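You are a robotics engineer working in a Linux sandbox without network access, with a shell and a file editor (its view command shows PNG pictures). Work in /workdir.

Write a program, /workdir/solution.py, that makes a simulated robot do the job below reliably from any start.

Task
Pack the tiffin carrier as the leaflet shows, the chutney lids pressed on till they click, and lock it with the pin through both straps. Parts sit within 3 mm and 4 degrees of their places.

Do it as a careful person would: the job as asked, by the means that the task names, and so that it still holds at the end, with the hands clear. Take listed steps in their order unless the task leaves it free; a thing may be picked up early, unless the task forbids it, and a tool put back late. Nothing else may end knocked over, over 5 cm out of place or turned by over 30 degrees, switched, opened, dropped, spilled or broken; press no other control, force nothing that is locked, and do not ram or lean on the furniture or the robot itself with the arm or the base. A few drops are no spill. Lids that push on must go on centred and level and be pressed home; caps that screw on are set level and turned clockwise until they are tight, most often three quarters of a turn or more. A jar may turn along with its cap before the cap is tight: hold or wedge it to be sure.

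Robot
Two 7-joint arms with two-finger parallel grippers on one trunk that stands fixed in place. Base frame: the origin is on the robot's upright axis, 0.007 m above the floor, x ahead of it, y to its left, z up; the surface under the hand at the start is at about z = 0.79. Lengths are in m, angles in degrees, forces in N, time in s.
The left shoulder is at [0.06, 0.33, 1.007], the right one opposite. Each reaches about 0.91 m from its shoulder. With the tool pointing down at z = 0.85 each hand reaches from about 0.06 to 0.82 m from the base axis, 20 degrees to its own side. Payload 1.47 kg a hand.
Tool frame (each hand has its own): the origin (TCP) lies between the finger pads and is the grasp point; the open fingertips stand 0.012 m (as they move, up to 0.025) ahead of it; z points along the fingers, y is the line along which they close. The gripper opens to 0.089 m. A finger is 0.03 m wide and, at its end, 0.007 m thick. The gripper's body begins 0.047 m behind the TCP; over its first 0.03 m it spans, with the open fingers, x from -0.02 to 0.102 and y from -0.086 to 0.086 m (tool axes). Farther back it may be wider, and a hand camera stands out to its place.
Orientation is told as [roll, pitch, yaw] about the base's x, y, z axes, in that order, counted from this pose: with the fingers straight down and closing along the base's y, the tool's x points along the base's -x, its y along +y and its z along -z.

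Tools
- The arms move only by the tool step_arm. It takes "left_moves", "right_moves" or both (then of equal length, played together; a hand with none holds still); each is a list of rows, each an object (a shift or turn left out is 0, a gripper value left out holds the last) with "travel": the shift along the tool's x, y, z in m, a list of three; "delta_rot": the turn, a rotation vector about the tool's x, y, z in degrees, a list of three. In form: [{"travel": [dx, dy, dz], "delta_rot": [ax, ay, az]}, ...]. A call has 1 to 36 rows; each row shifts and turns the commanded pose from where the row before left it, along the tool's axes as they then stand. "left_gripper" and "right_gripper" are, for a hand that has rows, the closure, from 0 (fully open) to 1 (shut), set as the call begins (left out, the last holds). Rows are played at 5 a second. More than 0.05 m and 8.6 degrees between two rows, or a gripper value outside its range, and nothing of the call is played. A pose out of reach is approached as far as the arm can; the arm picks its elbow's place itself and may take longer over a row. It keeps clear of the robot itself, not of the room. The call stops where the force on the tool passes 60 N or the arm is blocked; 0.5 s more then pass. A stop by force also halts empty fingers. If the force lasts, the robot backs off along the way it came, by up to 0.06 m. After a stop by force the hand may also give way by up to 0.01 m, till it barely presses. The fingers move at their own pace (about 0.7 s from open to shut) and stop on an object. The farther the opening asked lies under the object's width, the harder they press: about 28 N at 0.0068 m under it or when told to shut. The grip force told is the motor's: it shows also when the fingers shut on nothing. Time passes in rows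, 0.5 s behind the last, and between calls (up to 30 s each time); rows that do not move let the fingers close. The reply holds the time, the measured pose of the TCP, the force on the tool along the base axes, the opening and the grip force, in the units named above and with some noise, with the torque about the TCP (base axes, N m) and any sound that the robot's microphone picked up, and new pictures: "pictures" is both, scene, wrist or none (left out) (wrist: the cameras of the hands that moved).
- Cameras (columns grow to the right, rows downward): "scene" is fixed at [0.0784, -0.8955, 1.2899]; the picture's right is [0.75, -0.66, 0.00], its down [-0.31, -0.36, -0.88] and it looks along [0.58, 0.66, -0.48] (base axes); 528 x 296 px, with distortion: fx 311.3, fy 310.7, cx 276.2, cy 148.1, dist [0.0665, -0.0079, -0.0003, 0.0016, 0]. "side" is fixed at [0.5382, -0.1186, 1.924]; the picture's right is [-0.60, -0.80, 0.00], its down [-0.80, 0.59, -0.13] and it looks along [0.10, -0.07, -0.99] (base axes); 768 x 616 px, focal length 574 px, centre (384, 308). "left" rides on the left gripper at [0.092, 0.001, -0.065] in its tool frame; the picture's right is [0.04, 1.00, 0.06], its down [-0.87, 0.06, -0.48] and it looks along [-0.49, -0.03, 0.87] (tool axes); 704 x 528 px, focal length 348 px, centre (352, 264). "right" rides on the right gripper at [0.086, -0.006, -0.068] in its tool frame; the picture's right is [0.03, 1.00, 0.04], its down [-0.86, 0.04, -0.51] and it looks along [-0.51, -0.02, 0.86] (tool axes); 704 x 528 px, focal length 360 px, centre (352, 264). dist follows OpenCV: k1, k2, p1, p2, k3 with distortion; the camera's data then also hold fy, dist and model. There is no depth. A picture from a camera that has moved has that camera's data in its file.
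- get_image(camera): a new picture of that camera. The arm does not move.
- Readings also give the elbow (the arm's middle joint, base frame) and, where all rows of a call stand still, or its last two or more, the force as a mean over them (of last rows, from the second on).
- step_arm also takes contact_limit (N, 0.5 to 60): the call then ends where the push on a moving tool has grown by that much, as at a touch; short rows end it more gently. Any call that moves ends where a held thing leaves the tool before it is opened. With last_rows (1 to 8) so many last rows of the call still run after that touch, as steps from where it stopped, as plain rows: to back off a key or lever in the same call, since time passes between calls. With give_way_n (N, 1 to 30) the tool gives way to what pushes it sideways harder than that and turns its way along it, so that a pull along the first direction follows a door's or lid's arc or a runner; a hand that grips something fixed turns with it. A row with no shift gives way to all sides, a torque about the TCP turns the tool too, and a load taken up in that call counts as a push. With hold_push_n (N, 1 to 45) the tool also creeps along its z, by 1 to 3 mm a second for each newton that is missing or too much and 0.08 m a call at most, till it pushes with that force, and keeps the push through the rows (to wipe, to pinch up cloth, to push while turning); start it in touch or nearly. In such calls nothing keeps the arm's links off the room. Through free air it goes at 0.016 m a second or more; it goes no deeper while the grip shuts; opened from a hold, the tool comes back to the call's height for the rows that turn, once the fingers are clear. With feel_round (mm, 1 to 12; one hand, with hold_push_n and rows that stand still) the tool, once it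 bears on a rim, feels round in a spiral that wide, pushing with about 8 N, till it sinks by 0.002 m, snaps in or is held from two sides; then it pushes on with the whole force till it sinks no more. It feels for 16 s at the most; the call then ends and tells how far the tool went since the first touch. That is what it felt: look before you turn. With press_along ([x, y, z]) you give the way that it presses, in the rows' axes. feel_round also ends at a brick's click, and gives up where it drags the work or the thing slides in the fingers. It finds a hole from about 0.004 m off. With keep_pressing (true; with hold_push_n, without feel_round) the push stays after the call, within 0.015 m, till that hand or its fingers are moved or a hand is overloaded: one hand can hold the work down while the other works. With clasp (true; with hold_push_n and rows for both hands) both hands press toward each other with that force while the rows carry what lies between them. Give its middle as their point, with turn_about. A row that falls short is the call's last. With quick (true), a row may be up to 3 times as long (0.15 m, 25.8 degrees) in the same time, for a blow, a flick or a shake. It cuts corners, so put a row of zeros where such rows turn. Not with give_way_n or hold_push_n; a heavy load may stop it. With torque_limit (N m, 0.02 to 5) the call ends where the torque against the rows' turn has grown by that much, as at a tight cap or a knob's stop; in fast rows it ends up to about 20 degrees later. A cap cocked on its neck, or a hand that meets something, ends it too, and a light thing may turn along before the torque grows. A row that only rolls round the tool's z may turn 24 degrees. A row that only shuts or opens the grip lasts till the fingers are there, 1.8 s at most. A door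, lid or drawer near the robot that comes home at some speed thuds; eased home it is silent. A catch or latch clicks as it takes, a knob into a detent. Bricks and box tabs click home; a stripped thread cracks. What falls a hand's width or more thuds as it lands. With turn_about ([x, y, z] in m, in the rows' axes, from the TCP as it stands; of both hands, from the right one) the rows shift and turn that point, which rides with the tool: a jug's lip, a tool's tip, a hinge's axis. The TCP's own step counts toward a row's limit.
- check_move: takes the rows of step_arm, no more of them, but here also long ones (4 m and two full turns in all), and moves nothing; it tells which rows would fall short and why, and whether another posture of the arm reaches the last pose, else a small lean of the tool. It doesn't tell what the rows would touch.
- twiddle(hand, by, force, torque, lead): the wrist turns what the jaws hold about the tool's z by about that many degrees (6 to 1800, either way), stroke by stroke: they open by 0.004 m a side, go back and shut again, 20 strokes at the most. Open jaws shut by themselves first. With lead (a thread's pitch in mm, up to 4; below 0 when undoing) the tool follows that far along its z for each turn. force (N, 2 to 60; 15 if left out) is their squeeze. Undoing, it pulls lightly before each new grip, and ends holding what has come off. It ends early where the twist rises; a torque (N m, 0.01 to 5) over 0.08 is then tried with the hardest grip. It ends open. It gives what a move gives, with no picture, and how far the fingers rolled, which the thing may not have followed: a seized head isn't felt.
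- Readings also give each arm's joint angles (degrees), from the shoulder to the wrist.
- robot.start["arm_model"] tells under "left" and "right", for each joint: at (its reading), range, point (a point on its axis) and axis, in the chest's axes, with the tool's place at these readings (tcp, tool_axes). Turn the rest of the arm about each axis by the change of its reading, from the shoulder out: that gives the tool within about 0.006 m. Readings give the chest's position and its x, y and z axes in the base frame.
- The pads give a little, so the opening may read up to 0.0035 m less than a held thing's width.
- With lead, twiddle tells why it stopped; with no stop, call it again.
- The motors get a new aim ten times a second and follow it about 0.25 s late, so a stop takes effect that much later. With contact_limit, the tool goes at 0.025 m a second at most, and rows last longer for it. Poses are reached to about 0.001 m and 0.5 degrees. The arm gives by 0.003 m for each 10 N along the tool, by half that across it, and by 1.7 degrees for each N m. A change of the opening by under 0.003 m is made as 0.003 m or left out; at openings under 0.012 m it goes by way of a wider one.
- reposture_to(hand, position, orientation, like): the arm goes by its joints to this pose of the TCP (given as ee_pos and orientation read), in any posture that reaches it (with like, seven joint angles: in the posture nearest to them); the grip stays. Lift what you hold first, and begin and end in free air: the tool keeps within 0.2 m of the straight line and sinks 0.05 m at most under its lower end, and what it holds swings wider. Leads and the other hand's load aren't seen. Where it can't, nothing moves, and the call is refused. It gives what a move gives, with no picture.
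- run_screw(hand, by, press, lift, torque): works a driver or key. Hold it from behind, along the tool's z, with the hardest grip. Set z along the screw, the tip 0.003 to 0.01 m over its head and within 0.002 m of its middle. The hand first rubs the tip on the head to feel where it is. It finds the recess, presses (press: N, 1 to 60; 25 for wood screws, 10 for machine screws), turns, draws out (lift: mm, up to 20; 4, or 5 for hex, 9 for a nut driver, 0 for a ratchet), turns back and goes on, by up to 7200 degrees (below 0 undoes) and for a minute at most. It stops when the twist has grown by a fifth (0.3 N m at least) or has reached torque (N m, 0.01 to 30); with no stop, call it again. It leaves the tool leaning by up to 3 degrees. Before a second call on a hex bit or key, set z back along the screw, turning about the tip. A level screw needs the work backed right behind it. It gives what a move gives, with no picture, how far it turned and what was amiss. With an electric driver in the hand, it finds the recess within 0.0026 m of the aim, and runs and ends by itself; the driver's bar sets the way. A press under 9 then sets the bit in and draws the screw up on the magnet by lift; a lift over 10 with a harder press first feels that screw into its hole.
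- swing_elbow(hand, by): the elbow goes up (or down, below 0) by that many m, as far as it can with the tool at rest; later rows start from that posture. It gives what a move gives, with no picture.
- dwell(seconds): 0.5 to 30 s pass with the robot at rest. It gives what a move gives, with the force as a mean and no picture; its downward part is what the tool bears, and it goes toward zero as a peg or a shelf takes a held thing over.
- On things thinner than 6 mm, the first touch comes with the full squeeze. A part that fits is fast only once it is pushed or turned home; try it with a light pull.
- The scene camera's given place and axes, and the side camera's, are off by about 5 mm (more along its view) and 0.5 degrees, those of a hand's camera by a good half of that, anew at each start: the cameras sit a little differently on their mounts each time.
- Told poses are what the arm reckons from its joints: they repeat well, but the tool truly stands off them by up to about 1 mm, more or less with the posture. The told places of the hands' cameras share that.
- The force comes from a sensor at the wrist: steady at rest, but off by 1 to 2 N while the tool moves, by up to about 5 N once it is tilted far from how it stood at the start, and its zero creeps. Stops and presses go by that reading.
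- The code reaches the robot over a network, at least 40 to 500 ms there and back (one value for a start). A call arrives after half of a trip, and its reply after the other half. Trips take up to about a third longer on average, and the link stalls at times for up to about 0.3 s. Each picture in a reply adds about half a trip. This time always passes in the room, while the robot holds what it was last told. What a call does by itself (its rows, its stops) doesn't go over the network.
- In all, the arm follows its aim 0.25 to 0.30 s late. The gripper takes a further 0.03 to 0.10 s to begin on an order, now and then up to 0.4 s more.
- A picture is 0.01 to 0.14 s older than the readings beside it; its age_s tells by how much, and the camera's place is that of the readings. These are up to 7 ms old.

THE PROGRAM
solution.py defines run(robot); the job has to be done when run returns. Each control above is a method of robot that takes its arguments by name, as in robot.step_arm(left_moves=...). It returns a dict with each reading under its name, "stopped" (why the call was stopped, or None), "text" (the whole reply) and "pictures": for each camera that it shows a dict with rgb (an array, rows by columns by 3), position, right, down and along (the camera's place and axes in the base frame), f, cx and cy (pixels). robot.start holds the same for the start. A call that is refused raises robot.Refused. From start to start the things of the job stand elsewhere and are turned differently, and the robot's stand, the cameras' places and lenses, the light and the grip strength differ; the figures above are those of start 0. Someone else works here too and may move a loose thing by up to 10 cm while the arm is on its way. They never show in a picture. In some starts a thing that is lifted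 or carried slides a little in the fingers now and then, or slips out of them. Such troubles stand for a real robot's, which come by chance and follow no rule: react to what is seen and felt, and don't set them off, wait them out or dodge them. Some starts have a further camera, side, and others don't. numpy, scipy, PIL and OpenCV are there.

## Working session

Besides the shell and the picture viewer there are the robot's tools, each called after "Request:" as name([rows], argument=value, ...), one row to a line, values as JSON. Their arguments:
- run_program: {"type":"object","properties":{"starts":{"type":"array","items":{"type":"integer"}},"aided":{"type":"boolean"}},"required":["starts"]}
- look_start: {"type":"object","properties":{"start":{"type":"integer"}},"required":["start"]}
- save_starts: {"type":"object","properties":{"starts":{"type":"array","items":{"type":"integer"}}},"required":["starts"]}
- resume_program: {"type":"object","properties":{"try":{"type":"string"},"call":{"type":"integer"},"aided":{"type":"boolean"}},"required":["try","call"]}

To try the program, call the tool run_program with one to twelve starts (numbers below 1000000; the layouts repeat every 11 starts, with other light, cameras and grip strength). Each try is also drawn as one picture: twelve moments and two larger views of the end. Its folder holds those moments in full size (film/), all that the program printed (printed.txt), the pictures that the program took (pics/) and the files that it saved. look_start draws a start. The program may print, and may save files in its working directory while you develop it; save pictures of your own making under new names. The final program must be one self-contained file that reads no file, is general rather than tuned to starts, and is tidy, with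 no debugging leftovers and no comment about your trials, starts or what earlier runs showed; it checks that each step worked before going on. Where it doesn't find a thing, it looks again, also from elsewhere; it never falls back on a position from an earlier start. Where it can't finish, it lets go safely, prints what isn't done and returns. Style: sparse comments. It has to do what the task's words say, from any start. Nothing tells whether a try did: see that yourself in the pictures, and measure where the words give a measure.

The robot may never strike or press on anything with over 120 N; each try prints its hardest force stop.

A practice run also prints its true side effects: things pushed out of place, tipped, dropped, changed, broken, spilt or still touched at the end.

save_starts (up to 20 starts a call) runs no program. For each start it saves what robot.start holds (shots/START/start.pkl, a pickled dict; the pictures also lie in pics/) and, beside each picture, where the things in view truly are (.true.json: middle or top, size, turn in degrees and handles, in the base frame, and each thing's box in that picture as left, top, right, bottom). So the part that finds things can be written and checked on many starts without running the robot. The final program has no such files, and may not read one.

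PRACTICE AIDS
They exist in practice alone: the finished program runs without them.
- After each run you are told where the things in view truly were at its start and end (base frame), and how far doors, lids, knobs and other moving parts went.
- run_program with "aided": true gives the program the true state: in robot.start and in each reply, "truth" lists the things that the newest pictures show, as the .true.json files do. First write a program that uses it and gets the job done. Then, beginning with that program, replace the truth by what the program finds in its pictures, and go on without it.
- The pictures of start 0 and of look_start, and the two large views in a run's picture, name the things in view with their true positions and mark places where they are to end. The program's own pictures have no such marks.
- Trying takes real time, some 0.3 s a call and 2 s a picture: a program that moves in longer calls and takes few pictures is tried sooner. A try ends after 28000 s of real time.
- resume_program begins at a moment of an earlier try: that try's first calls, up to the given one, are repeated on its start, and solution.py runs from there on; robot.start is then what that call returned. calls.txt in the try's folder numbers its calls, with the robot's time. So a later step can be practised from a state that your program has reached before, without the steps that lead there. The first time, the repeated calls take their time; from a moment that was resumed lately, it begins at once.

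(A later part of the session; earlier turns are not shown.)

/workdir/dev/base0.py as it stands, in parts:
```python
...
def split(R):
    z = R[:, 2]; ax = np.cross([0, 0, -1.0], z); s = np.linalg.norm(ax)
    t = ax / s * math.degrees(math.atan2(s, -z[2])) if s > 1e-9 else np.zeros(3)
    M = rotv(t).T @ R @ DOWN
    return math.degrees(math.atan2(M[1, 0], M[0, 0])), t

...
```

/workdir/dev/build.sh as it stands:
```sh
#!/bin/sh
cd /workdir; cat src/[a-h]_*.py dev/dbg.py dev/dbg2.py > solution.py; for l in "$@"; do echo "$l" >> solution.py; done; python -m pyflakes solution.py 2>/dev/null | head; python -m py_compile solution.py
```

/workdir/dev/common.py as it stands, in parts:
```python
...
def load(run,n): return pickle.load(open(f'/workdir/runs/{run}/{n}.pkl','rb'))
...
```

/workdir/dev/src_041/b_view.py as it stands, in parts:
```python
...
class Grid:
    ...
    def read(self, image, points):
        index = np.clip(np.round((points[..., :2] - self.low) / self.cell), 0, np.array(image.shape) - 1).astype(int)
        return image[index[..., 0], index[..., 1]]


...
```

View /workdir/v/leaf.png

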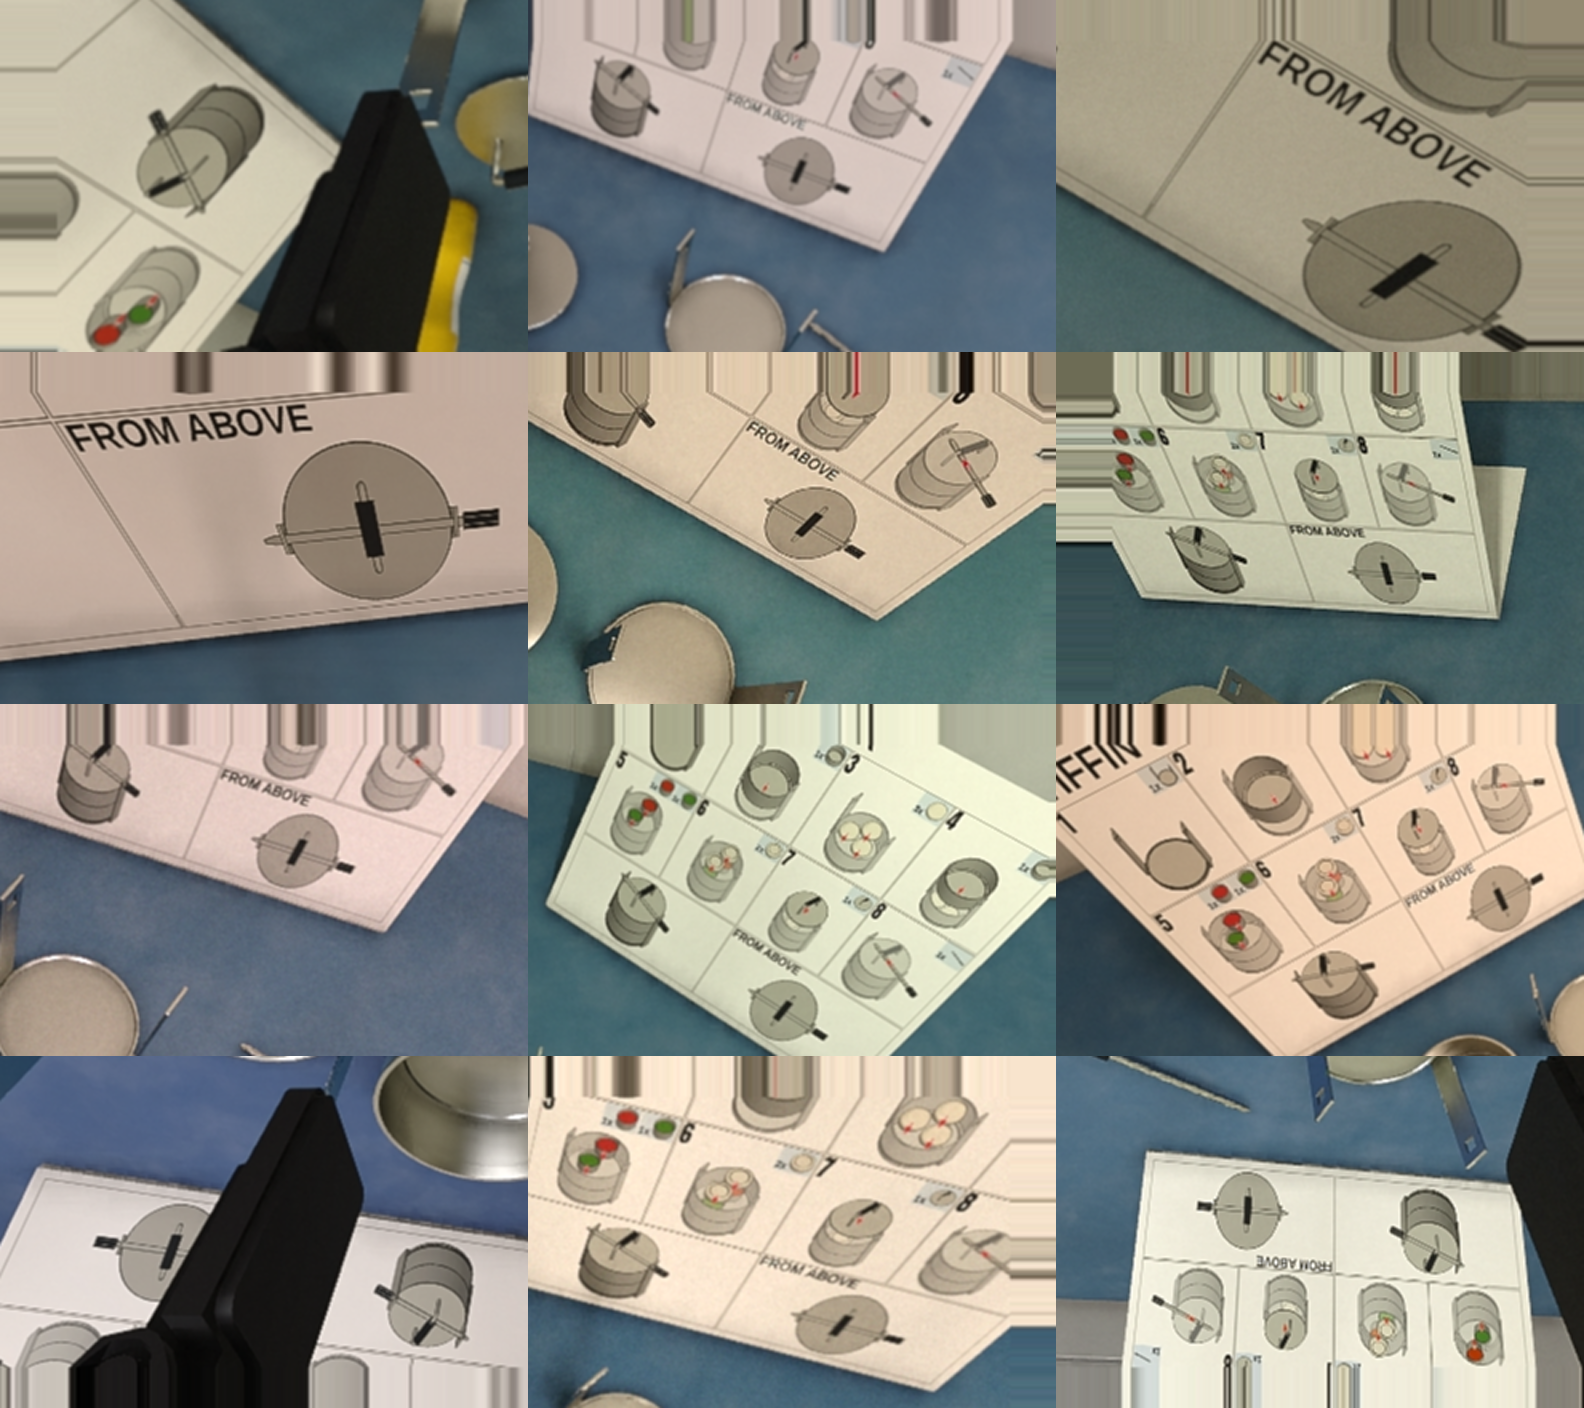

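Request:
run_program(starts=[501,502,503,504,505,506,507,508,509,510,511])

```text
start 501: the program ran to its end; ended at 867 s after 373 calls; force stops 0; side effects: none; picture: runs/042_start501/film.png
truly, at the start (base frame, m): tiffin frame middle [0.755, -0.191, 0.753], turned -112.0 degrees; tiffin tin middle [0.596, 0.001, 0.72], turned 178.0 degrees; tiffin tin middle [0.57, -0.218, 0.72], turned -179.0 degrees; idli middle [0.693, 0.196, 0.711], turned 54.0 degrees; idli middle [0.643, 0.234, 0.711], turned 10.0 degrees; idli middle [0.612, 0.185, 0.711], turned 51.0 degrees; mint chutney pot middle [0.592, -0.477, 0.71], turned 156.0 degrees; tomato chutney pot middle [0.609, -0.349, 0.71], turned -174.0 degrees; tiffin lid middle [0.758, 0.026, 0.721], turned -88.0 degrees; locking pin middle [0.746, -0.346, 0.703], turned -117.0 degrees; chutney pot lid middle [0.504, -0.377, 0.703], turned 165.0 degrees; chutney pot lid middle [0.5, -0.483, 0.703], turned 150.0 degrees; steel idli dish middle [0.652, 0.2, 0.707], turned 160.0 degrees
truly, at the end (base frame, m): tiffin frame middle [0.591, -0.001, 0.753], turned -90.0 degrees; tiffin tin middle [0.591, -0.001, 0.765], turned 89.0 degrees; tiffin tin middle [0.591, -0.001, 0.725], turned -169.0 degrees; idli middle [0.577, 0.024, 0.716], turned 174.0 degrees; idli middle [0.578, -0.025, 0.716], turned -35.0 degrees; idli middle [0.618, -0.001, 0.716], turned -156.0 degrees; mint chutney pot middle [0.565, 0.0, 0.758], turned 160.0 degrees; tomato chutney pot middle [0.618, 0.0, 0.758], turned -169.0 degrees; tiffin lid middle [0.592, -0.001, 0.806], turned -90.0 degrees; locking pin middle [0.59, -0.008, 0.793], turned -90.0 degrees; chutney pot lid middle [0.618, 0.0, 0.768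], turned 165.0 degrees; chutney pot lid middle [0.565, 0.0, 0.768], turned 142.0 degrees
The carrier is packed and locked.

start 502: the program ran to its end; ended at 1129 s after 505 calls; force stops 0; side effects: none; picture: runs/042_start502/film.png
truly, at the start (base frame, m): tiffin frame middle [0.767, -0.07, 0.815], turned -79.0 degrees; tiffin tin middle [0.74, 0.128, 0.78], turned -171.0 degrees; tiffin tin middle [0.604, -0.125, 0.78], turned -162.0 degrees; idli middle [0.683, 0.372, 0.771], turned 49.0 degrees; idli middle [0.64, 0.415, 0.771], turned -89.0 degrees; idli middle [0.62, 0.35, 0.771], turned 86.0 degrees; mint chutney pot middle [0.647, -0.303, 0.769], turned 175.0 degrees; tomato chutney pot middle [0.636, -0.237, 0.769], turned -175.0 degrees; tiffin lid middle [0.559, 0.03, 0.781], turned -95.0 degrees; locking pin middle [0.728, -0.267, 0.762], turned -62.0 degrees; chutney pot lid middle [0.536, -0.251, 0.762], turned -169.0 degrees; chutney pot lid middle [0.646, -0.368, 0.762], turned 149.0 degrees; steel idli dish middle [0.645, 0.368, 0.767], turned 163.0 degrees
truly, at the end (base frame, m): tiffin frame middle [0.57, 0.02, 0.815], turned -91.0 degrees; tiffin tin middle [0.57, 0.021, 0.828], turned -155.0 degrees; tiffin tin middle [0.57, 0.021, 0.785], turned -173.0 degrees; idli middle [0.556, 0.047, 0.776], turned -176.0 degrees; idli middle [0.555, -0.004, 0.776], turned 55.0 degrees; idli middle [0.599, 0.021, 0.776], turned -139.0 degrees; mint chutney pot middle [0.542, 0.021, 0.821], turned 124.0 degrees; tomato chutney pot middle [0.599, 0.02, 0.821], turned -147.0 degrees; tiffin lid middle [0.57, 0.02, 0.872], turned -91.0 degrees; locking pin middle [0.57, 0.011, 0.858], turned -90.0 degrees; chutney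 pot lid middle [0.599, 0.02, 0.831], turned -170.0 degrees; chutney pot lid middle [0.542, 0.021, 0.831], turned 147.0 degrees
Snag: the idli slipped in the fingers
Snag: the lid is not where it was
The carrier is packed and locked.

start 503: the program ran to its end; ended at 911 s after 384 calls; force stops 0; side effects: none; picture: runs/042_start503/film.png
truly, at the start (base frame, m): tiffin frame middle [0.778, -0.014, 0.864], turned -102.0 degrees; tiffin tin middle [0.574, 0.039, 0.823], turned 174.0 degrees; tiffin tin middle [0.593, -0.124, 0.823], turned -160.0 degrees; idli middle [0.617, 0.376, 0.812], turned 39.0 degrees; idli middle [0.556, 0.449, 0.812], turned -40.0 degrees; idli middle [0.541, 0.373, 0.812], turned 152.0 degrees; mint chutney pot middle [0.649, -0.372, 0.811], turned -175.0 degrees; tomato chutney pot middle [0.659, -0.26, 0.811], turned -178.0 degrees; tiffin lid middle [0.736, 0.177, 0.824], turned -56.0 degrees; locking pin middle [0.775, -0.273, 0.802], turned -126.0 degrees; chutney pot lid middle [0.541, -0.259, 0.803], turned 164.0 degrees; chutney pot lid middle [0.554, -0.4, 0.803], turned -164.0 degrees
truly, at the end (base frame, m): tiffin frame middle [0.55, 0.039, 0.864], turned -90.0 degrees; tiffin tin middle [0.55, 0.04, 0.878], turned 125.0 degrees; tiffin tin middle [0.55, 0.039, 0.829], turned -171.0 degrees; idli middle [0.534, 0.068, 0.818], turned 179.0 degrees; idli middle [0.584, 0.039, 0.818], turned -140.0 degrees; idli middle [0.533, 0.011, 0.818], turned -14.0 degrees; mint chutney pot middle [0.518, 0.04, 0.87], turned -176.0 degrees; tomato chutney pot middle [0.582, 0.039, 0.87], turned 152.0 degrees; tiffin lid middle [0.55, 0.04, 0.929], turned -90.0 degrees; locking pin middle [0.55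, 0.029, 0.914], turned -90.0 degrees; chutney pot lid middle [0.582, 0.039, 0.883], turned 165.0 degrees; chutney pot lid middle [0.518, 0.04, 0.883], turned -165.0 degrees
The carrier is packed and locked.

start 504: the program ran to its end; ended at 802 s after 371 calls; force stops 0; side effects: none; picture: runs/042_start504/film.png
truly, at the start (base frame, m): tiffin frame middle [0.751, -0.21, 0.774], turned -88.0 degrees; tiffin tin middle [0.573, -0.045, 0.738], turned 165.0 degrees; tiffin tin middle [0.555, -0.228, 0.738], turned 153.0 degrees; idli middle [0.795, 0.188, 0.728], turned -155.0 degrees; idli middle [0.735, 0.226, 0.728], turned 47.0 degrees; idli middle [0.737, 0.135, 0.728], turned -96.0 degrees; mint chutney pot middle [0.576, -0.515, 0.727], turned 178.0 degrees; tomato chutney pot middle [0.493, -0.339, 0.727], turned 149.0 degrees; tiffin lid middle [0.774, -0.037, 0.739], turned -84.0 degrees; locking pin middle [0.713, -0.412, 0.719], turned -101.0 degrees; chutney pot lid middle [0.593, -0.394, 0.72], turned -149.0 degrees; chutney pot lid middle [0.495, -0.47, 0.72], turned 129.0 degrees; washing-up liquid middle [0.413, -0.685, 0.821], turned -56.0 degrees; steel tumbler middle [0.588, 0.165, 0.761], turned -79.0 degrees; steel idli dish middle [0.75, 0.176, 0.724], turned 170.0 degrees
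truly, at the end (base frame, m): tiffin frame middle [0.581, -0.06, 0.774], turned -90.0 degrees; tiffin tin middle [0.58, -0.059, 0.787], turned -143.0 degrees; tiffin tin middle [0.58, -0.06, 0.743], turned -155.0 degrees; idli middle [0.565, -0.087, 0.733], turned 86.0 degrees; idli middle [0.565, -0.033, 0.733], turned 72.0 degrees; idli middle [0.61, -0.059, 0.733], turned 14.0 degrees; mint chutney pot middle [0.551, -0.058, 0.78], turned -172.0 degrees; tomato chutney pot middle [0.609, -0.058, 0.78], turned 159.0 degrees; tiffin lid middle [0.58, -0.059, 0.833], turned -91.0 degrees; locking pin middle [0.58, -0.069, 0.818], turned -90.0 degrees; chutney pot lid middle [0.609, -0.058, 0.791], turned -150.0 degrees; chutney pot lid middle [0.551, -0.058, 0.791], turned 129.0 degrees
The carrier is packed and locked.

start 505: the program ran to its end; ended at 908 s after 414 calls; force stops 0; side effects: none; picture: runs/042_start505/film.png
truly, at the start (base frame, m): tiffin frame middle [0.734, -0.198, 0.753], turned -102.0 degrees; tiffin tin middle [0.578, -0.077, 0.716], turned 156.0 degrees; tiffin tin middle [0.571, -0.25, 0.716], turned -173.0 degrees; idli middle [0.716, 0.253, 0.706], turned -74.0 degrees; idli middle [0.656, 0.265, 0.706], turned -41.0 degrees; idli middle [0.64, 0.199, 0.706], turned -3.0 degrees; mint chutney pot middle [0.641, -0.371, 0.704], turned 148.0 degrees; tomato chutney pot middle [0.616, -0.472, 0.704], turned 158.0 degrees; tiffin lid middle [0.746, -0.004, 0.717], turned -60.0 degrees; locking pin middle [0.727, -0.406, 0.697], turned -73.0 degrees; chutney pot lid middle [0.514, -0.345, 0.697], turned 151.0 degrees; chutney pot lid middle [0.494, -0.445, 0.697], turned 150.0 degrees; steel idli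 dish middle [0.677, 0.226, 0.702], turned 179.0 degrees
truly, at the end (base frame, m): tiffin frame middle [0.59, 0.001, 0.753], turned -89.0 degrees; tiffin tin middle [0.59, 0.0, 0.767], turned 127.0 degrees; tiffin tin middle [0.59, 0.0, 0.721], turned -43.0 degrees; idli middle [0.574, -0.027, 0.711], turned 137.0 degrees; idli middle [0.573, 0.028, 0.711], turned -54.0 degrees; idli middle [0.621, 0.001, 0.711], turned 132.0 degrees; mint chutney pot middle [0.56, 0.001, 0.759], turned 128.0 degrees; tomato chutney pot middle [0.621, 0.001, 0.759], turned 149.0 degrees; tiffin lid middle [0.591, 0.001, 0.814], turned -89.0 degrees; locking pin middle [0.591, -0.009, 0.799], turned -89.0 degrees; chutney pot lid middle [0.621, 0.001, 0.771], turned 103.0 degrees; chutney pot lid middle [0.56, 0.001, 0.771], turned 151.0 degrees
Snag: the idli slipped in the fingers
The carrier is packed and locked.

start 506: the program ran to its end; ended at 1077 s after 429 calls; force stops 0; side effects: none; picture: runs/042_start506/film.png
truly, at the start (base frame, m): tiffin frame middle [0.745, -0.217, 0.861], turned -119.0 degrees; tiffin tin middle [0.858, -0.017, 0.819], turned 169.0 degrees; tiffin tin middle [0.539, -0.267, 0.819], turned 173.0 degrees; idli middle [0.719, 0.178, 0.807], turned -27.0 degrees; idli middle [0.656, 0.229, 0.807], turned 150.0 degrees; idli middle [0.652, 0.135, 0.807], turned -97.0 degrees; mint chutney pot middle [0.585, -0.477, 0.805], turned 160.0 degrees; tomato chutney pot middle [0.541, -0.573, 0.805], turned -157.0 degrees; tiffin lid middle [0.568, -0.071, 0.82], turned -87.0 degrees; locking pin middle [0.699, -0.501, 0.797], turned -118.0 degrees; chutney pot lid middle [0.469, -0.426, 0.797], turned 149.0 degrees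; chutney pot lid middle [0.433, -0.568, 0.797], turned 149.0 degrees; steel idli dish middle [0.69, 0.183, 0.802], turned 175.0 degrees
truly, at the end (base frame, m): tiffin frame middle [0.591, -0.01, 0.861], turned -90.0 degrees; tiffin tin middle [0.591, -0.011, 0.877], turned -89.0 degrees; tiffin tin middle [0.59, -0.01, 0.825], turned -57.0 degrees; idli middle [0.573, 0.021, 0.813], turned 108.0 degrees; idli middle [0.626, -0.011, 0.813], turned 24.0 degrees; idli middle [0.572, -0.041, 0.813], turned -91.0 degrees; mint chutney pot middle [0.558, -0.01, 0.868], turned 160.0 degrees; tomato chutney pot middle [0.625, -0.01, 0.868], turned -127.0 degrees; tiffin lid middle [0.59, -0.01, 0.931], turned -90.0 degrees; locking pin middle [0.591, -0.021, 0.914], turned -90.0 degrees; chutney pot lid middle [0.625, -0.01, 0.881], turned 149.0 degrees; chutney pot lid middle [0.558, -0.01, 0.881], turned 149.0 degrees
Snag: the tin is not where it was
The carrier is packed and locked.

start 507: the program ran to its end; ended at 1261 s after 594 calls; force stops 0; side effects: none; picture: runs/042_start507/film.png
truly, at the start (base frame, m): tiffin frame middle [0.718, -0.253, 0.763], turned -99.0 degrees; tiffin tin middle [0.583, -0.081, 0.73], turned -175.0 degrees; tiffin tin middle [0.576, -0.277, 0.73], turned -156.0 degrees; idli middle [0.753, 0.147, 0.721], turned 19.0 degrees; idli middle [0.676, 0.145, 0.721], turned -106.0 degrees; idli middle [0.704, 0.089, 0.721], turned 9.0 degrees; mint chutney pot middle [0.56, -0.548, 0.72], turned 138.0 degrees; tomato chutney pot middle [0.583, -0.438, 0.72], turned 146.0 degrees; tiffin lid middle [0.762, -0.034, 0.731], turned -87.0 degrees; locking pin middle [0.673, -0.476, 0.713], turned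 -105.0 degrees; chutney pot lid middle [0.526, -0.411, 0.713], turned 167.0 degrees; chutney pot lid middle [0.494, -0.481, 0.713], turned 163.0 degrees; steel idli dish middle [0.717, 0.129, 0.717], turned -178.0 degrees
truly, at the end (base frame, m): tiffin frame middle [0.611, 0.001, 0.763], turned -89.0 degrees; tiffin tin middle [0.61, 0.001, 0.775], turned -153.0 degrees; tiffin tin middle [0.611, 0.001, 0.735], turned -55.0 degrees; idli middle [0.597, -0.023, 0.726], turned -106.0 degrees; idli middle [0.596, 0.025, 0.726], turned -135.0 degrees; idli middle [0.638, 0.001, 0.726], turned 116.0 degrees; mint chutney pot middle [0.584, 0.0, 0.768], turned -162.0 degrees; tomato chutney pot middle [0.637, 0.002, 0.768], turned 176.0 degrees; tiffin lid middle [0.61, 0.0, 0.816], turned -89.0 degrees; locking pin middle [0.61, -0.008, 0.803], turned -90.0 degrees; chutney pot lid middle [0.637, 0.002, 0.778], turned 75.0 degrees; chutney pot lid middle [0.584, 0.0, 0.778], turned 164.0 degrees
Snag: the tin is not where it was
Snag: the idli slipped in the fingers
Snag: the idli slipped in the fingers
Snag: the idli slipped in the fingers
Snag: the cap slipped in the fingers
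The carrier is packed and locked.

start 508: the program ran to its end; ended at 1978 s after 765 calls; force stops 0; side effects: idli was dropped, not set down; picture: runs/042_start508/film.png
truly, at the start (base frame, m): tiffin frame middle [0.733, 0.103, 0.753], turned -94.0 degrees; tiffin tin middle [0.679, 0.257, 0.719], turned -177.0 degrees; tiffin tin middle [0.591, 0.018, 0.719], turned -178.0 degrees; idli middle [0.59, 0.466, 0.71], turned 164.0 degrees; idli middle [0.522, 0.495, 0.71], turned 107.0 degrees; idli middle [0.542, 0.437, 0.71], turned 75.0 degrees; mint chutney pot middle [0.721, -0.067, 0.709], turned -162.0 degrees; tomato chutney pot middle [0.704, -0.192, 0.709], turned -152.0 degrees; tiffin lid middle [0.55, 0.173, 0.72], turned -38.0 degrees; locking pin middle [0.811, -0.101, 0.702], turned -96.0 degrees; chutney pot lid middle [0.637, -0.116, 0.702], turned 174.0 degrees; chutney pot lid middle [0.634, -0.214, 0.702], turned -148.0 degrees; steel urad dal canister middle [0.682, -0.451, 0.765], turned -56.0 degrees; steel idli dish middle [0.564, 0.47, 0.706], turned 177.0 degrees; washing-up liquid middle [0.451, 0.629, 0.803], turned -46.0 degrees
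truly, at the end (base frame, m): tiffin frame middle [0.601, 0.001, 0.753], turned -90.0 degrees; tiffin tin middle [0.601, 0.0, 0.724], turned 93.0 degrees; tiffin tin middle [0.511, 0.31, 0.719], turned -148.0 degrees; idli middle [0.587, 0.026, 0.715], turned -69.0 degrees; idli middle [0.705, 0.004, 0.684], turned -9.0 degrees; idli middle [0.63, 0.001, 0.715], turned -170.0 degrees; mint chutney pot middle [0.746, -0.08, 0.709], turned -151.0 degrees; tomato chutney pot middle [0.704, -0.192, 0.709], turned -152.0 degrees; tiffin lid middle [0.55, 0.173, 0.72], turned -38.0 degrees; locking pin middle [0.811, -0.101, 0.702], turned -96.0 degrees; chutney pot lid middle [0.626, -0.152, 0.702], turned -171.0 degrees; chutney pot lid middle [0.634, -0.214, 0.702], turned -148.0 degrees
Snag: the carrier is not where it was
Snag: the frame slipped in the fingers
Snag: the idli slipped in the fingers
Snag: the idli cannot be got at
Snag: the fingers missed the idli
Snag: the idli cannot be got at
Snag: the fingers missed the idli
Snag: the idli cannot be got at
Snag: the idli cannot be got at
Snag: the fingers missed the idli
Snag: the fingers missed the idli
Snag: the idli cannot be got at
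Snag: the idli cannot be got at
Snag: it found no way there; nothing moved
Snag: the idli cannot be got at
Snag: the idli cannot be got at
Not done: the idlis, the upper tin, the red pot, the green pot, the lid of the red pot, the lid of the green pot, the lid, the pin

start 509: the program ran to its end; ended at 983 s after 441 calls; force stops 0; side effects: none; picture: runs/042_start509/film.png
truly, at the start (base frame, m): tiffin frame middle [0.71, -0.216, 0.847], turned -95.0 degrees; tiffin tin middle [0.563, -0.045, 0.807], turned 160.0 degrees; tiffin tin middle [0.75, -0.053, 0.807], turned 155.0 degrees; idli middle [0.686, 0.21, 0.797], turned 124.0 degrees; idli middle [0.625, 0.262, 0.797], turned -81.0 degrees; idli middle [0.622, 0.19, 0.797], turned 80.0 degrees; mint chutney pot middle [0.595, -0.439, 0.795], turned 145.0 degrees; tomato chutney pot middle [0.551, -0.563, 0.795], turned -160.0 degrees; tiffin lid middle [0.516, -0.23, 0.808], turned -67.0 degrees; locking pin middle [0.708, -0.471, 0.787], turned -145.0 degrees; chutney pot lid middle [0.484, -0.359, 0.787], turned -161.0 degrees; chutney pot lid middle [0.463, -0.476, 0.787], turned 139.0 degrees
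truly, at the end (base frame, m): tiffin frame middle [0.591, 0.0, 0.847], turned -89.0 degrees; tiffin tin middle [0.592, 0.0, 0.861], turned 160.0 degrees; tiffin tin middle [0.592, 0.0, 0.813], turned 165.0 degrees; idli middle [0.574, 0.03, 0.802], turned -140.0 degrees; idli middle [0.625, 0.0, 0.802], turned 164.0 degrees; idli middle [0.576, -0.028, 0.802], turned -84.0 degrees; mint chutney pot middle [0.559, -0.001, 0.853], turned -155.0 degrees; tomato chutney pot middle [0.623, 0.0, 0.853], turned -159.0 degrees; tiffin lid middle [0.591, 0.0, 0.911], turned -89.0 degrees; locking pin middle [0.59, -0.009, 0.896], turned -89.0 degrees; chutney pot lid middle [0.623, 0.0, 0.865], turned 149.0 degrees; chutney pot lid middle [0.559, -0.001, 0.865], turned 139.0 degrees
The carrier is packed and locked.

start 510: the program ran to its end; ended at 1085 s after 522 calls; force stops 0; side effects: none; picture: runs/042_start510/film.png
truly, at the start (base frame, m): tiffin frame middle [0.753, -0.176, 0.769], turned -128.0 degrees; tiffin tin middle [0.592, -0.011, 0.733], turned 169.0 degrees; tiffin tin middle [0.575, -0.238, 0.733], turned -175.0 degrees; idli middle [0.773, 0.207, 0.723], turned 17.0 degrees; idli middle [0.684, 0.241, 0.723], turned 97.0 degrees; idli middle [0.705, 0.183, 0.723], turned -104.0 degrees; mint chutney pot middle [0.61, -0.404, 0.722], turned 178.0 degrees; tomato chutney pot middle [0.627, -0.473, 0.722], turned 167.0 degrees; tiffin lid middle [0.76, 0.014, 0.734], turned -72.0 degrees; locking pin middle [0.725, -0.43, 0.714], turned -58.0 degrees; chutney pot lid middle [0.477, -0.396, 0.714], turned 169.0 degrees; chutney pot lid middle [0.527, -0.483, 0.714], turned 166.0 degrees; cream cleaner middle [0.485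, -0.674, 0.813], turned 62.0 degrees; steel idli dish middle [0.723, 0.214, 0.719], turned -166.0 degrees
truly, at the end (base frame, m): tiffin frame middle [0.591, -0.001, 0.769], turned -89.0 degrees; tiffin tin middle [0.591, -0.001, 0.782], turned 144.0 degrees; tiffin tin middle [0.592, -0.002, 0.738], turned -104.0 degrees; idli middle [0.578, -0.027, 0.728], turned -87.0 degrees; idli middle [0.572, 0.025, 0.728], turned 6.0 degrees; idli middle [0.621, 0.002, 0.728], turned -23.0 degrees; mint chutney pot middle [0.561, -0.001, 0.775], turned -174.0 degrees; tomato chutney pot middle [0.621, -0.001, 0.775], turned 17.0 degrees; tiffin lid middle [0.591, -0.001, 0.828], turned -89.0 degrees; locking pin middle [0.592, -0.009, 0.813], turned -89.0 degrees; chutney pot lid middle [0.621, -0.001, 0.786], turned -131.0 degrees; chutney pot lid middle [0.561, -0.001, 0.786], turned 166.0 degrees
Snag: the idli slipped in the fingers
Snag: the pot slipped in the fingers
Snag: the cap is not where it was
The carrier is packed and locked.

start 511: the program ran to its end; ended at 900 s after 440 calls; force stops 0; side effects: none; picture: runs/042_start511/film.png
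truly, at the start (base frame, m): tiffin frame middle [0.741, -0.159, 0.762], turned -117.0 degrees; tiffin tin middle [0.612, 0.008, 0.729], turned 159.0 degrees; tiffin tin middle [0.604, -0.183, 0.729], turned -160.0 degrees; idli middle [0.756, 0.255, 0.72], turned 164.0 degrees; idli middle [0.69, 0.275, 0.72], turned 163.0 degrees; idli middle [0.683, 0.215, 0.72], turned 13.0 degrees; mint chutney pot middle [0.663, -0.266, 0.718], turned -179.0 degrees; tomato chutney pot middle [0.637, -0.416, 0.718], turned 178.0 degrees; tiffin lid middle [0.82, 0.052, 0.729], turned -102.0 degrees; locking pin middle [0.789, -0.339, 0.711], turned -124.0 degrees; chutney pot lid middle [0.609, -0.311, 0.711], turned 144.0 degrees; chutney pot lid middle [0.552, -0.423, 0.711], turned 157.0 degrees; steel idli dish middle [0.711, 0.241, 0.716], turned -179.0 degrees
truly, at the end (base frame, m): tiffin frame middle [0.611, -0.001, 0.762], turned -90.0 degrees; tiffin tin middle [0.611, -0.001, 0.774], turned 101.0 degrees; tiffin tin middle [0.611, -0.001, 0.733], turned -20.0 degrees; idli middle [0.597, -0.024, 0.724], turned 29.0 degrees; idli middle [0.597, 0.023, 0.724], turned 168.0 degrees; idli middle [0.639, -0.001, 0.724], turned 138.0 degrees; mint chutney pot middle [0.585, -0.001, 0.767], turned 141.0 degrees; tomato chutney pot middle [0.639, -0.001, 0.767], turned 106.0 degrees; tiffin lid middle [0.611, 0.0, 0.816], turned -90.0 degrees; locking pin middle [0.611, -0.01, 0.803], turned -89.0 degrees; chutney pot lid middle [0.639, -0.001, 0.777], turned 143.0 degrees; chutney pot lid middle [0.585, -0.001, 0.777], turned 158.0 degrees
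Snag: the pot is not where it was
The carrier is packed and locked.
```

```bash
cd /workdir && python - <<'E'
s=open('/tmp/m2.py').read(); i=s.index('D={'); j=s.index('nom=')
D='''D={
501:((591,-1,-90),[(591,-1),(591,-1)],[(577,24),(578,-25),(618,-1)],[(565,0),(618,0)],(592,-1,-90),(590,-8,-90),(753,725,765,716,758,768,806,793)),
502:((570,20,-91),[(570,21),(570,21)],[(556,47),(555,-4),(599,21)],[(542,21),(599,20)],(570,20,-91),(570,11,-90),(815,785,828,776,821,831,872,858)),
503:((550,39,-90),[(550,39),(550,40)],[(534,68),(584,39),(533,11)],[(518,40),(582,39)],(550,40,-90),(550,29,-90),(864,829,878,818,870,883,929,914)),
504:((581,-60,-90),[(580,-60),(580,-59)],[(565,-87),(565,-33),(610,-59)],[(551,-58),(609,-58)],(580,-59,-91),(580,-69,-90),(774,743,787,733,780,791,833,818)),
505:((590,1,-89),[(590,0),(590,0)],[(574,-27),(573,28),(621,1)],[(560,1),(621,1)],(591,1,-89),(591,-9,-89),(753,721,767,711,759,771,814,799)),
506:((591,-10,-90),[(590,-10),(591,-11)],[(573,21),(626,-11),(572,-41)],[(558,-10),(625,-10)],(590,-10,-90),(591,-21,-90),(861,825,877,813,868,881,931,914)),
507:((611,1,-89),[(611,1),(610,1)],[(597,-23),(596,25),(638,1)],[(584,0),(637,2)],(610,0,-89),(610,-8,-90),(763,735,775,726,768,778,816,803)),
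509:((591,0,-89),[(592,0),(592,0)],[(574,30),(625,0),(576,-28)],[(559,-1),(623,0)],(591,0,-89),(590,-9,-89),(847,813,861,802,853,865,911,896)),
510:((591,-1,-89),[(592,-2),(591,-1)],[(578,-27),(572,25),(621,2)],[(561,-1),(621,-1)],(591,-1,-89),(592,-9,-89),(769,738,782,728,775,786,828,813)),
511:((611,-1,-90),[(611,-1),(611,-1)],[(597,-24),(597,23),(639,-1)],[(585,-1),(639,-1)],(611,0,-90),(611,-10,-89),(762,733,774,724,767,777,816,803)),
}
'''
exec(s[:i]+D+s[j:])
E
ls runs/042_start508/pics | wc -l; ls runs/042_start510/pics | wc -l
```

```text
501 [0.0, 0.0, 0.8, 1.0, 1.0, 1.1, 1.1, 1.0, 1.6] max 1.6 yaw 0 0 dz [ 0.5  0.4  0.3  0.  -0.4  0.2 -0.5]
502 [1.0, 1.0, 1.1, 1.5, 1.7, 0.5, 1.0, 0.0, 0.3] max 1.7 yaw 0 1 dz [ 0.2  0.7  0.5  0.8 -0.3  1.1  0. ]
503 [0.0, 1.0, 1.5, 0.4, 1.8, 1.2, 0.6, 1.0, 0.1] max 1.8 yaw 0 0 dz [ 0.1 -0.3 -0.1 -0.1  0.1  0.1  0.1]
504 [1.0, 1.4, 0.7, 0.7, 2.1, 2.2, 2.3, 1.4, 1.0] max 2.3 yaw -1 0 dz [ 0.4  0.2  0.   0.6  0.1  1.  -0.6]
505 [1.0, 1.0, 0.7, 0.7, 0.8, 0.5, 1.2, 1.0, 1.1] max 1.2 yaw 0 0 dz [0.2 0.9 0.1 0.4 0.6 1.4 0.2]
506 [1.0, 1.0, 0.6, 1.7, 1.0, 1.5, 0.5, 1.0, 0.3] max 1.7 yaw 0 0 dz [ 1.1  0.9  0.5  0.6 -0.   1.4  0.3]
507 [0.0, 1.0, 0.6, 0.6, 1.1, 0.7, 0.7, 1.4, 1.4] max 1.4 yaw 0 -1 dz [ 0.5  0.4  0.3  0.  -0.4  0.2 -0.5]
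509 [1.0, 1.0, 1.2, 0.7, 1.9, 0.5, 0.6, 0.0, 1.4] max 1.9 yaw 0 0 dz [ 0.2  0.1 -0.2  0.1 -0.5  0.7  0.3]
510 [1.4, 0.0, 2.1, 3.2, 2.6, 1.0, 1.0, 0.0, 1.3] max 3.2 yaw 0 0 dz [ 0.4  0.2  0.   0.6  0.1  1.  -0.6]
511 [0.0, 0.0, 1.5, 0.5, 0.3, 0.8, 1.2, 1.0, 0.7] max 1.5 yaw 0 1 dz [-0.2  0.3 -0.3  0.  -0.6  0.7  0. ]
538
298
```

View /workdir/runs/042_start508/film.png

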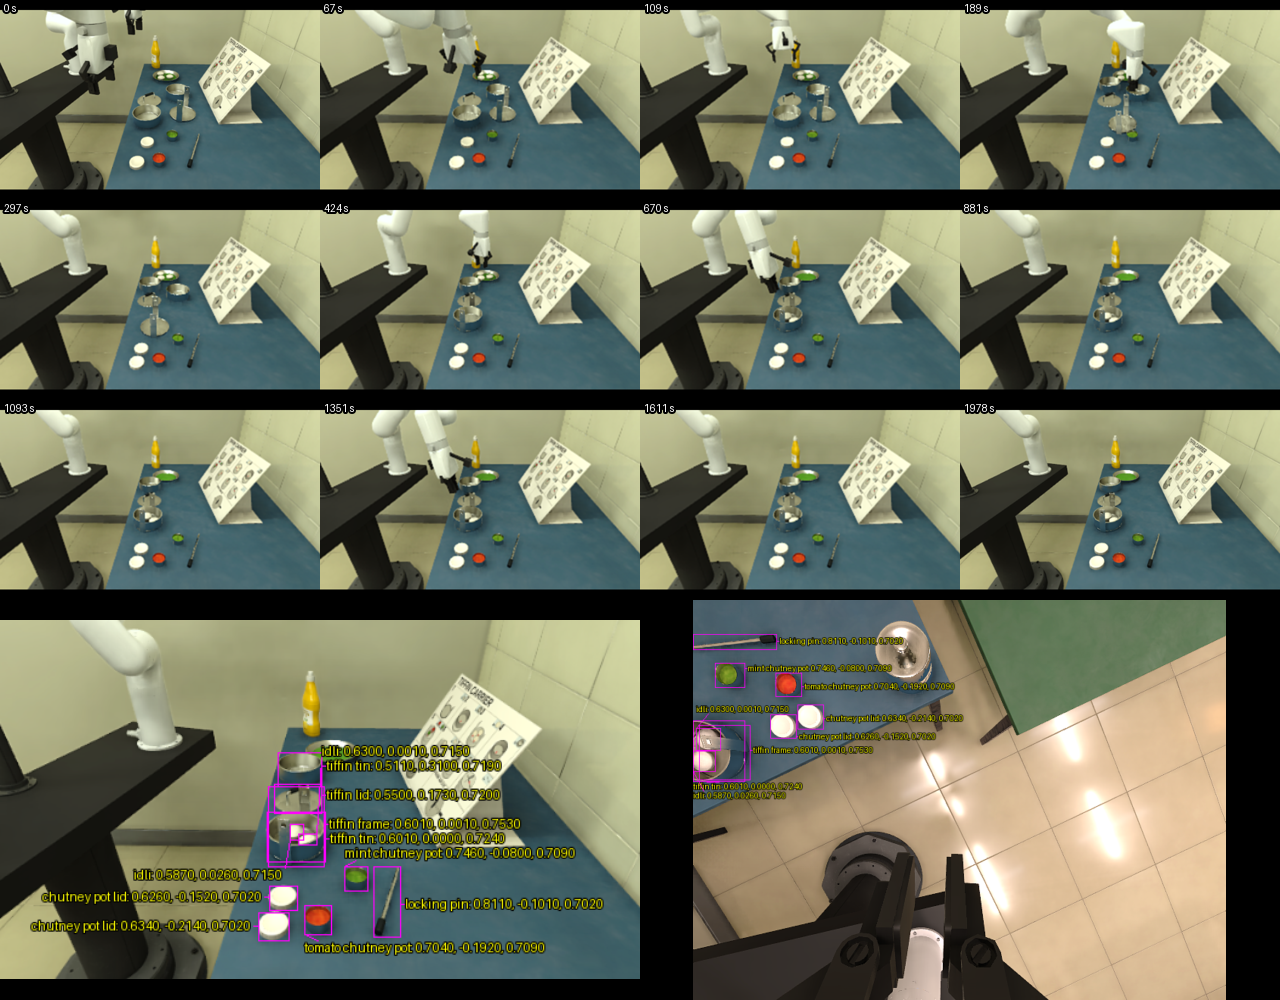

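```bash
cd /workdir && dev/build.sh "MOST_SNAGS = 6" "STOP_AT = 4" && cat > /tmp/h.py <<'E'
import cv2,glob,json,numpy as np,sys
fs=sorted(glob.glob('/workdir/runs/042_start508/pics/*.png'))
for i,f in enumerate(fs[50:90]):
    d=json.load(open(f[:-3]+'json')); print(i+50,f.split('/')[-1],np.round(d.get('position'),3),end=' | ')
E
python /tmp/h.py
```

```text
50 185_left.png [0.686 0.064 0.894] | 51 193_left.png [0.754 0.186 0.917] | 52 195_left.png [0.753 0.185 0.853] | 53 201_left.png [ 0.628 -0.075  0.944] | 54 203_left.png [ 0.528 -0.073  0.933] | 55 214_left.png [ 0.59  -0.001  0.953] | 56 216_left.png [ 0.496 -0.052  0.913] | 57 219_left.png [0.507 0.362 0.869] | 58 221_left.png [0.506 0.36  0.819] | 59 226_left.png [0.656 0.034 0.927] | 60 228_left.png [0.713 0.001 0.85 ] | 61 237_left.png [ 0.612 -0.002  0.953] | 62 240_left.png [0.658 0.453 0.887] | 63 242_left.png [0.659 0.454 0.837] | 64 248_left.png [ 0.516 -0.016  0.97 ] | 65 250_left.png [0.554 0.087 0.872] | 66 260_left.png [ 0.591 -0.     0.952] | 67 264_left.png [0.466 0.528 0.891] | 68 266_left.png [0.466 0.527 0.842] | 69 282_left.png [0.453 0.519 1.327] | 70 284_left.png [0.712 0.38  1.294] | 71 286_left.png [0.666 0.048 1.296] | 72 288_left.png [0.463 0.157 1.327] | 73 293_right.png [ 0.454 -0.526  1.328] | 74 295_right.png [ 0.713 -0.385  1.295] | 75 297_right.png [ 0.667 -0.053  1.297] | 76 299_right.png [ 0.465 -0.163  1.327] | 77 301_right.png [0.607 0.01  0.949] | 78 306_left.png [0.55  0.014 0.896] | 79 308_left.png [ 0.609 -0.042  0.9  ] | 80 310_left.png [0.611 0.037 0.901] | 81 312_left.png [0.724 0.347 0.898] | 82 314_left.png [0.726 0.312 0.895] | 83 316_left.png [0.723 0.383 0.896] | 84 319_left.png [ 0.611 -0.003  0.953] | 85 321_left.png [ 0.611 -0.003  0.953] | 86 327_left.png [0.414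 0.559 1.326] | 87 329_left.png [0.673 0.419 1.293] | 88 331_left.png [0.625 0.088 1.296] | 89 333_left.png [0.424 0.198 1.326] | 
```

Request:
run_program(starts=[508,510,507], aided=true)

```text
start 508: the program ran to its end; ended at 614 s after 244 calls; force stops 0; side effects: none; picture: runs/043_start508/film.png
truly, at the start (base frame, m): tiffin frame middle [0.733, 0.103, 0.753], turned -94.0 degrees; tiffin tin middle [0.679, 0.257, 0.719], turned -177.0 degrees; tiffin tin middle [0.591, 0.018, 0.719], turned -178.0 degrees; idli middle [0.59, 0.466, 0.71], turned 164.0 degrees; idli middle [0.522, 0.495, 0.71], turned 107.0 degrees; idli middle [0.542, 0.437, 0.71], turned 75.0 degrees; mint chutney pot middle [0.721, -0.067, 0.709], turned -162.0 degrees; tomato chutney pot middle [0.704, -0.192, 0.709], turned -152.0 degrees; tiffin lid middle [0.55, 0.173, 0.72], turned -38.0 degrees; locking pin middle [0.811, -0.101, 0.702], turned -96.0 degrees; chutney pot lid middle [0.637, -0.116, 0.702], turned 174.0 degrees; chutney pot lid middle [0.634, -0.214, 0.702], turned -148.0 degrees; steel urad dal canister middle [0.682, -0.451, 0.765], turned -56.0 degrees; steel idli dish middle [0.564, 0.47, 0.706], turned 177.0 degrees; washing-up liquid middle [0.451, 0.629, 0.803], turned -46.0 degrees
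truly, at the end (base frame, m): tiffin frame middle [0.6, -0.001, 0.753], turned -89.0 degrees; tiffin tin middle [0.601, -0.001, 0.724], turned 94.0 degrees; tiffin tin middle [0.6, 0.0, 0.765], turned -138.0 degrees; idli middle [0.586, 0.024, 0.715], turned -63.0 degrees; idli middle [0.587, -0.026, 0.715], turned -164.0 degrees; idli middle [0.628, -0.001, 0.715], turned -171.0 degrees; mint chutney pot middle [0.721, -0.067, 0.709], turned -162.0 degrees; tomato chutney pot middle [0.704, -0.192, 0.709], turned -152.0 degrees; tiffin lid middle [0.55, 0.173, 0.72], turned -38.0 degrees; locking pin middle [0.811, -0.101, 0.702], turned -96.0 degrees; chutney pot lid middle [0.637, -0.116, 0.702], turned 174.0 degrees; chutney pot lid middle [0.634, -0.214, 0.702], turned -148.0 degrees
Snag: the idli slipped in the fingers
The carrier is packed and locked.

start 510: the program ran to its end; ended at 422 s after 184 calls; force stops 0; side effects: none; picture: runs/043_start510/film.png
truly, at the start (base frame, m): tiffin frame middle [0.753, -0.176, 0.769], turned -128.0 degrees; tiffin tin middle [0.592, -0.011, 0.733], turned 169.0 degrees; tiffin tin middle [0.575, -0.238, 0.733], turned -175.0 degrees; idli middle [0.773, 0.207, 0.723], turned 17.0 degrees; idli middle [0.684, 0.241, 0.723], turned 97.0 degrees; idli middle [0.705, 0.183, 0.723], turned -104.0 degrees; mint chutney pot middle [0.61, -0.404, 0.722], turned 178.0 degrees; tomato chutney pot middle [0.627, -0.473, 0.722], turned 167.0 degrees; tiffin lid middle [0.76, 0.014, 0.734], turned -72.0 degrees; locking pin middle [0.725, -0.43, 0.714], turned -58.0 degrees; chutney pot lid middle [0.477, -0.396, 0.714], turned 169.0 degrees; chutney pot lid middle [0.527, -0.483, 0.714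], turned 166.0 degrees; cream cleaner middle [0.485, -0.674, 0.813], turned 62.0 degrees; steel idli dish middle [0.723, 0.214, 0.719], turned -166.0 degrees
truly, at the end (base frame, m): tiffin frame middle [0.59, 0.0, 0.769], turned -90.0 degrees; tiffin tin middle [0.59, -0.001, 0.782], turned 99.0 degrees; tiffin tin middle [0.59, -0.001, 0.738], turned -114.0 degrees; idli middle [0.574, -0.027, 0.728], turned -98.0 degrees; idli middle [0.574, 0.026, 0.728], turned 81.0 degrees; idli middle [0.62, -0.001, 0.728], turned -29.0 degrees; mint chutney pot middle [0.61, -0.404, 0.722], turned 178.0 degrees; tomato chutney pot middle [0.627, -0.473, 0.722], turned 167.0 degrees; tiffin lid middle [0.76, 0.014, 0.734], turned -72.0 degrees; locking pin middle [0.725, -0.43, 0.714], turned -58.0 degrees; chutney pot lid middle [0.477, -0.396, 0.714], turned 169.0 degrees; chutney pot lid middle [0.527, -0.483, 0.714], turned 166.0 degrees
The carrier is packed and locked.

start 507: the program ran to its end; ended at 424 s after 185 calls; force stops 0; side effects: none; picture: runs/043_start507/film.png
truly, at the start (base frame, m): tiffin frame middle [0.718, -0.253, 0.763], turned -99.0 degrees; tiffin tin middle [0.583, -0.081, 0.73], turned -175.0 degrees; tiffin tin middle [0.576, -0.277, 0.73], turned -156.0 degrees; idli middle [0.753, 0.147, 0.721], turned 19.0 degrees; idli middle [0.676, 0.145, 0.721], turned -106.0 degrees; idli middle [0.704, 0.089, 0.721], turned 9.0 degrees; mint chutney pot middle [0.56, -0.548, 0.72], turned 138.0 degrees; tomato chutney pot middle [0.583, -0.438, 0.72], turned 146.0 degrees; tiffin lid middle [0.762, -0.034, 0.731], turned -87.0 degrees; locking pin middle [0.673, -0.476, 0.713], turned -105.0 degrees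; chutney pot lid middle [0.526, -0.411, 0.713], turned 167.0 degrees; chutney pot lid middle [0.494, -0.481, 0.713], turned 163.0 degrees; steel idli dish middle [0.717, 0.129, 0.717], turned -178.0 degrees
truly, at the end (base frame, m): tiffin frame middle [0.61, 0.001, 0.763], turned -89.0 degrees; tiffin tin middle [0.611, 0.001, 0.775], turned -162.0 degrees; tiffin tin middle [0.61, 0.001, 0.735], turned -53.0 degrees; idli middle [0.597, -0.023, 0.726], turned -108.0 degrees; idli middle [0.596, 0.025, 0.726], turned -135.0 degrees; idli middle [0.638, 0.002, 0.726], turned 115.0 degrees; mint chutney pot middle [0.56, -0.548, 0.72], turned 138.0 degrees; tomato chutney pot middle [0.583, -0.438, 0.72], turned 146.0 degrees; tiffin lid middle [0.762, -0.034, 0.731], turned -87.0 degrees; locking pin middle [0.673, -0.476, 0.713], turned -105.0 degrees; chutney pot lid middle [0.526, -0.411, 0.713], turned 167.0 degrees; chutney pot lid middle [0.494, -0.481, 0.713], turned 163.0 degrees
The carrier is packed and locked.
```

```bash
cd /workdir && sed -n 262,282p runs/042_start508/calls.txt | tr '\n' ';'; cat > solution.py <<'E'
def run(robot):
    s = robot.start
    print({k: s[k] for k in s if k.startswith('left_') and 'joint' not in k and 'elbow' not in k or k in ('stopped', 'heard', 't')})
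    r = robot.get_image(camera='left'); r2 = robot.get_image(camera='scene')
    print([(u['centre'], u['tilt']) for u in r2['truth'] + r['truth'] if u['name'] == 'idli'])
E
cat > /tmp/h.py <<'E'
import cv2,glob,json,numpy as np,sys
fs=sorted(glob.glob('/workdir/runs/042_start510/pics/*.png'))
ims=[]
for f in fs[34:94]:
    im=cv2.resize(cv2.imread(f),(176,132),interpolation=cv2.INTER_AREA); cv2.putText(im,f.split('/')[-1][:5],(2,14),0,.5,(0,255,255),1); ims.append(im)
cv2.imwrite('/workdir/v/a.png',np.vstack([np.hstack(ims[i:i+10]) for i in range(0,60,10)]))
E
python /tmp/h.py
```

```text
262 642.2 s step_arm;263 643.1 s step_arm;264 646.1 s step_arm;265 647.0 s step_arm;266 649.0 s step_arm;267 649.9 s step_arm;268 656.0 s step_arm;269 656.9 s step_arm;270 658.9 s step_arm;271 659.8 s step_arm;272 662.9 s step_arm;273 663.8 s step_arm;274 670.1 s step_arm;275 671.0 s step_arm;276 672.9 s step_arm;277 673.8 s step_arm;278 677.7 s step_arm;279 682.8 s step_arm;280 686.8 s reposture_to;281 687.7 s step_arm;282 690.3 s step_arm;
```

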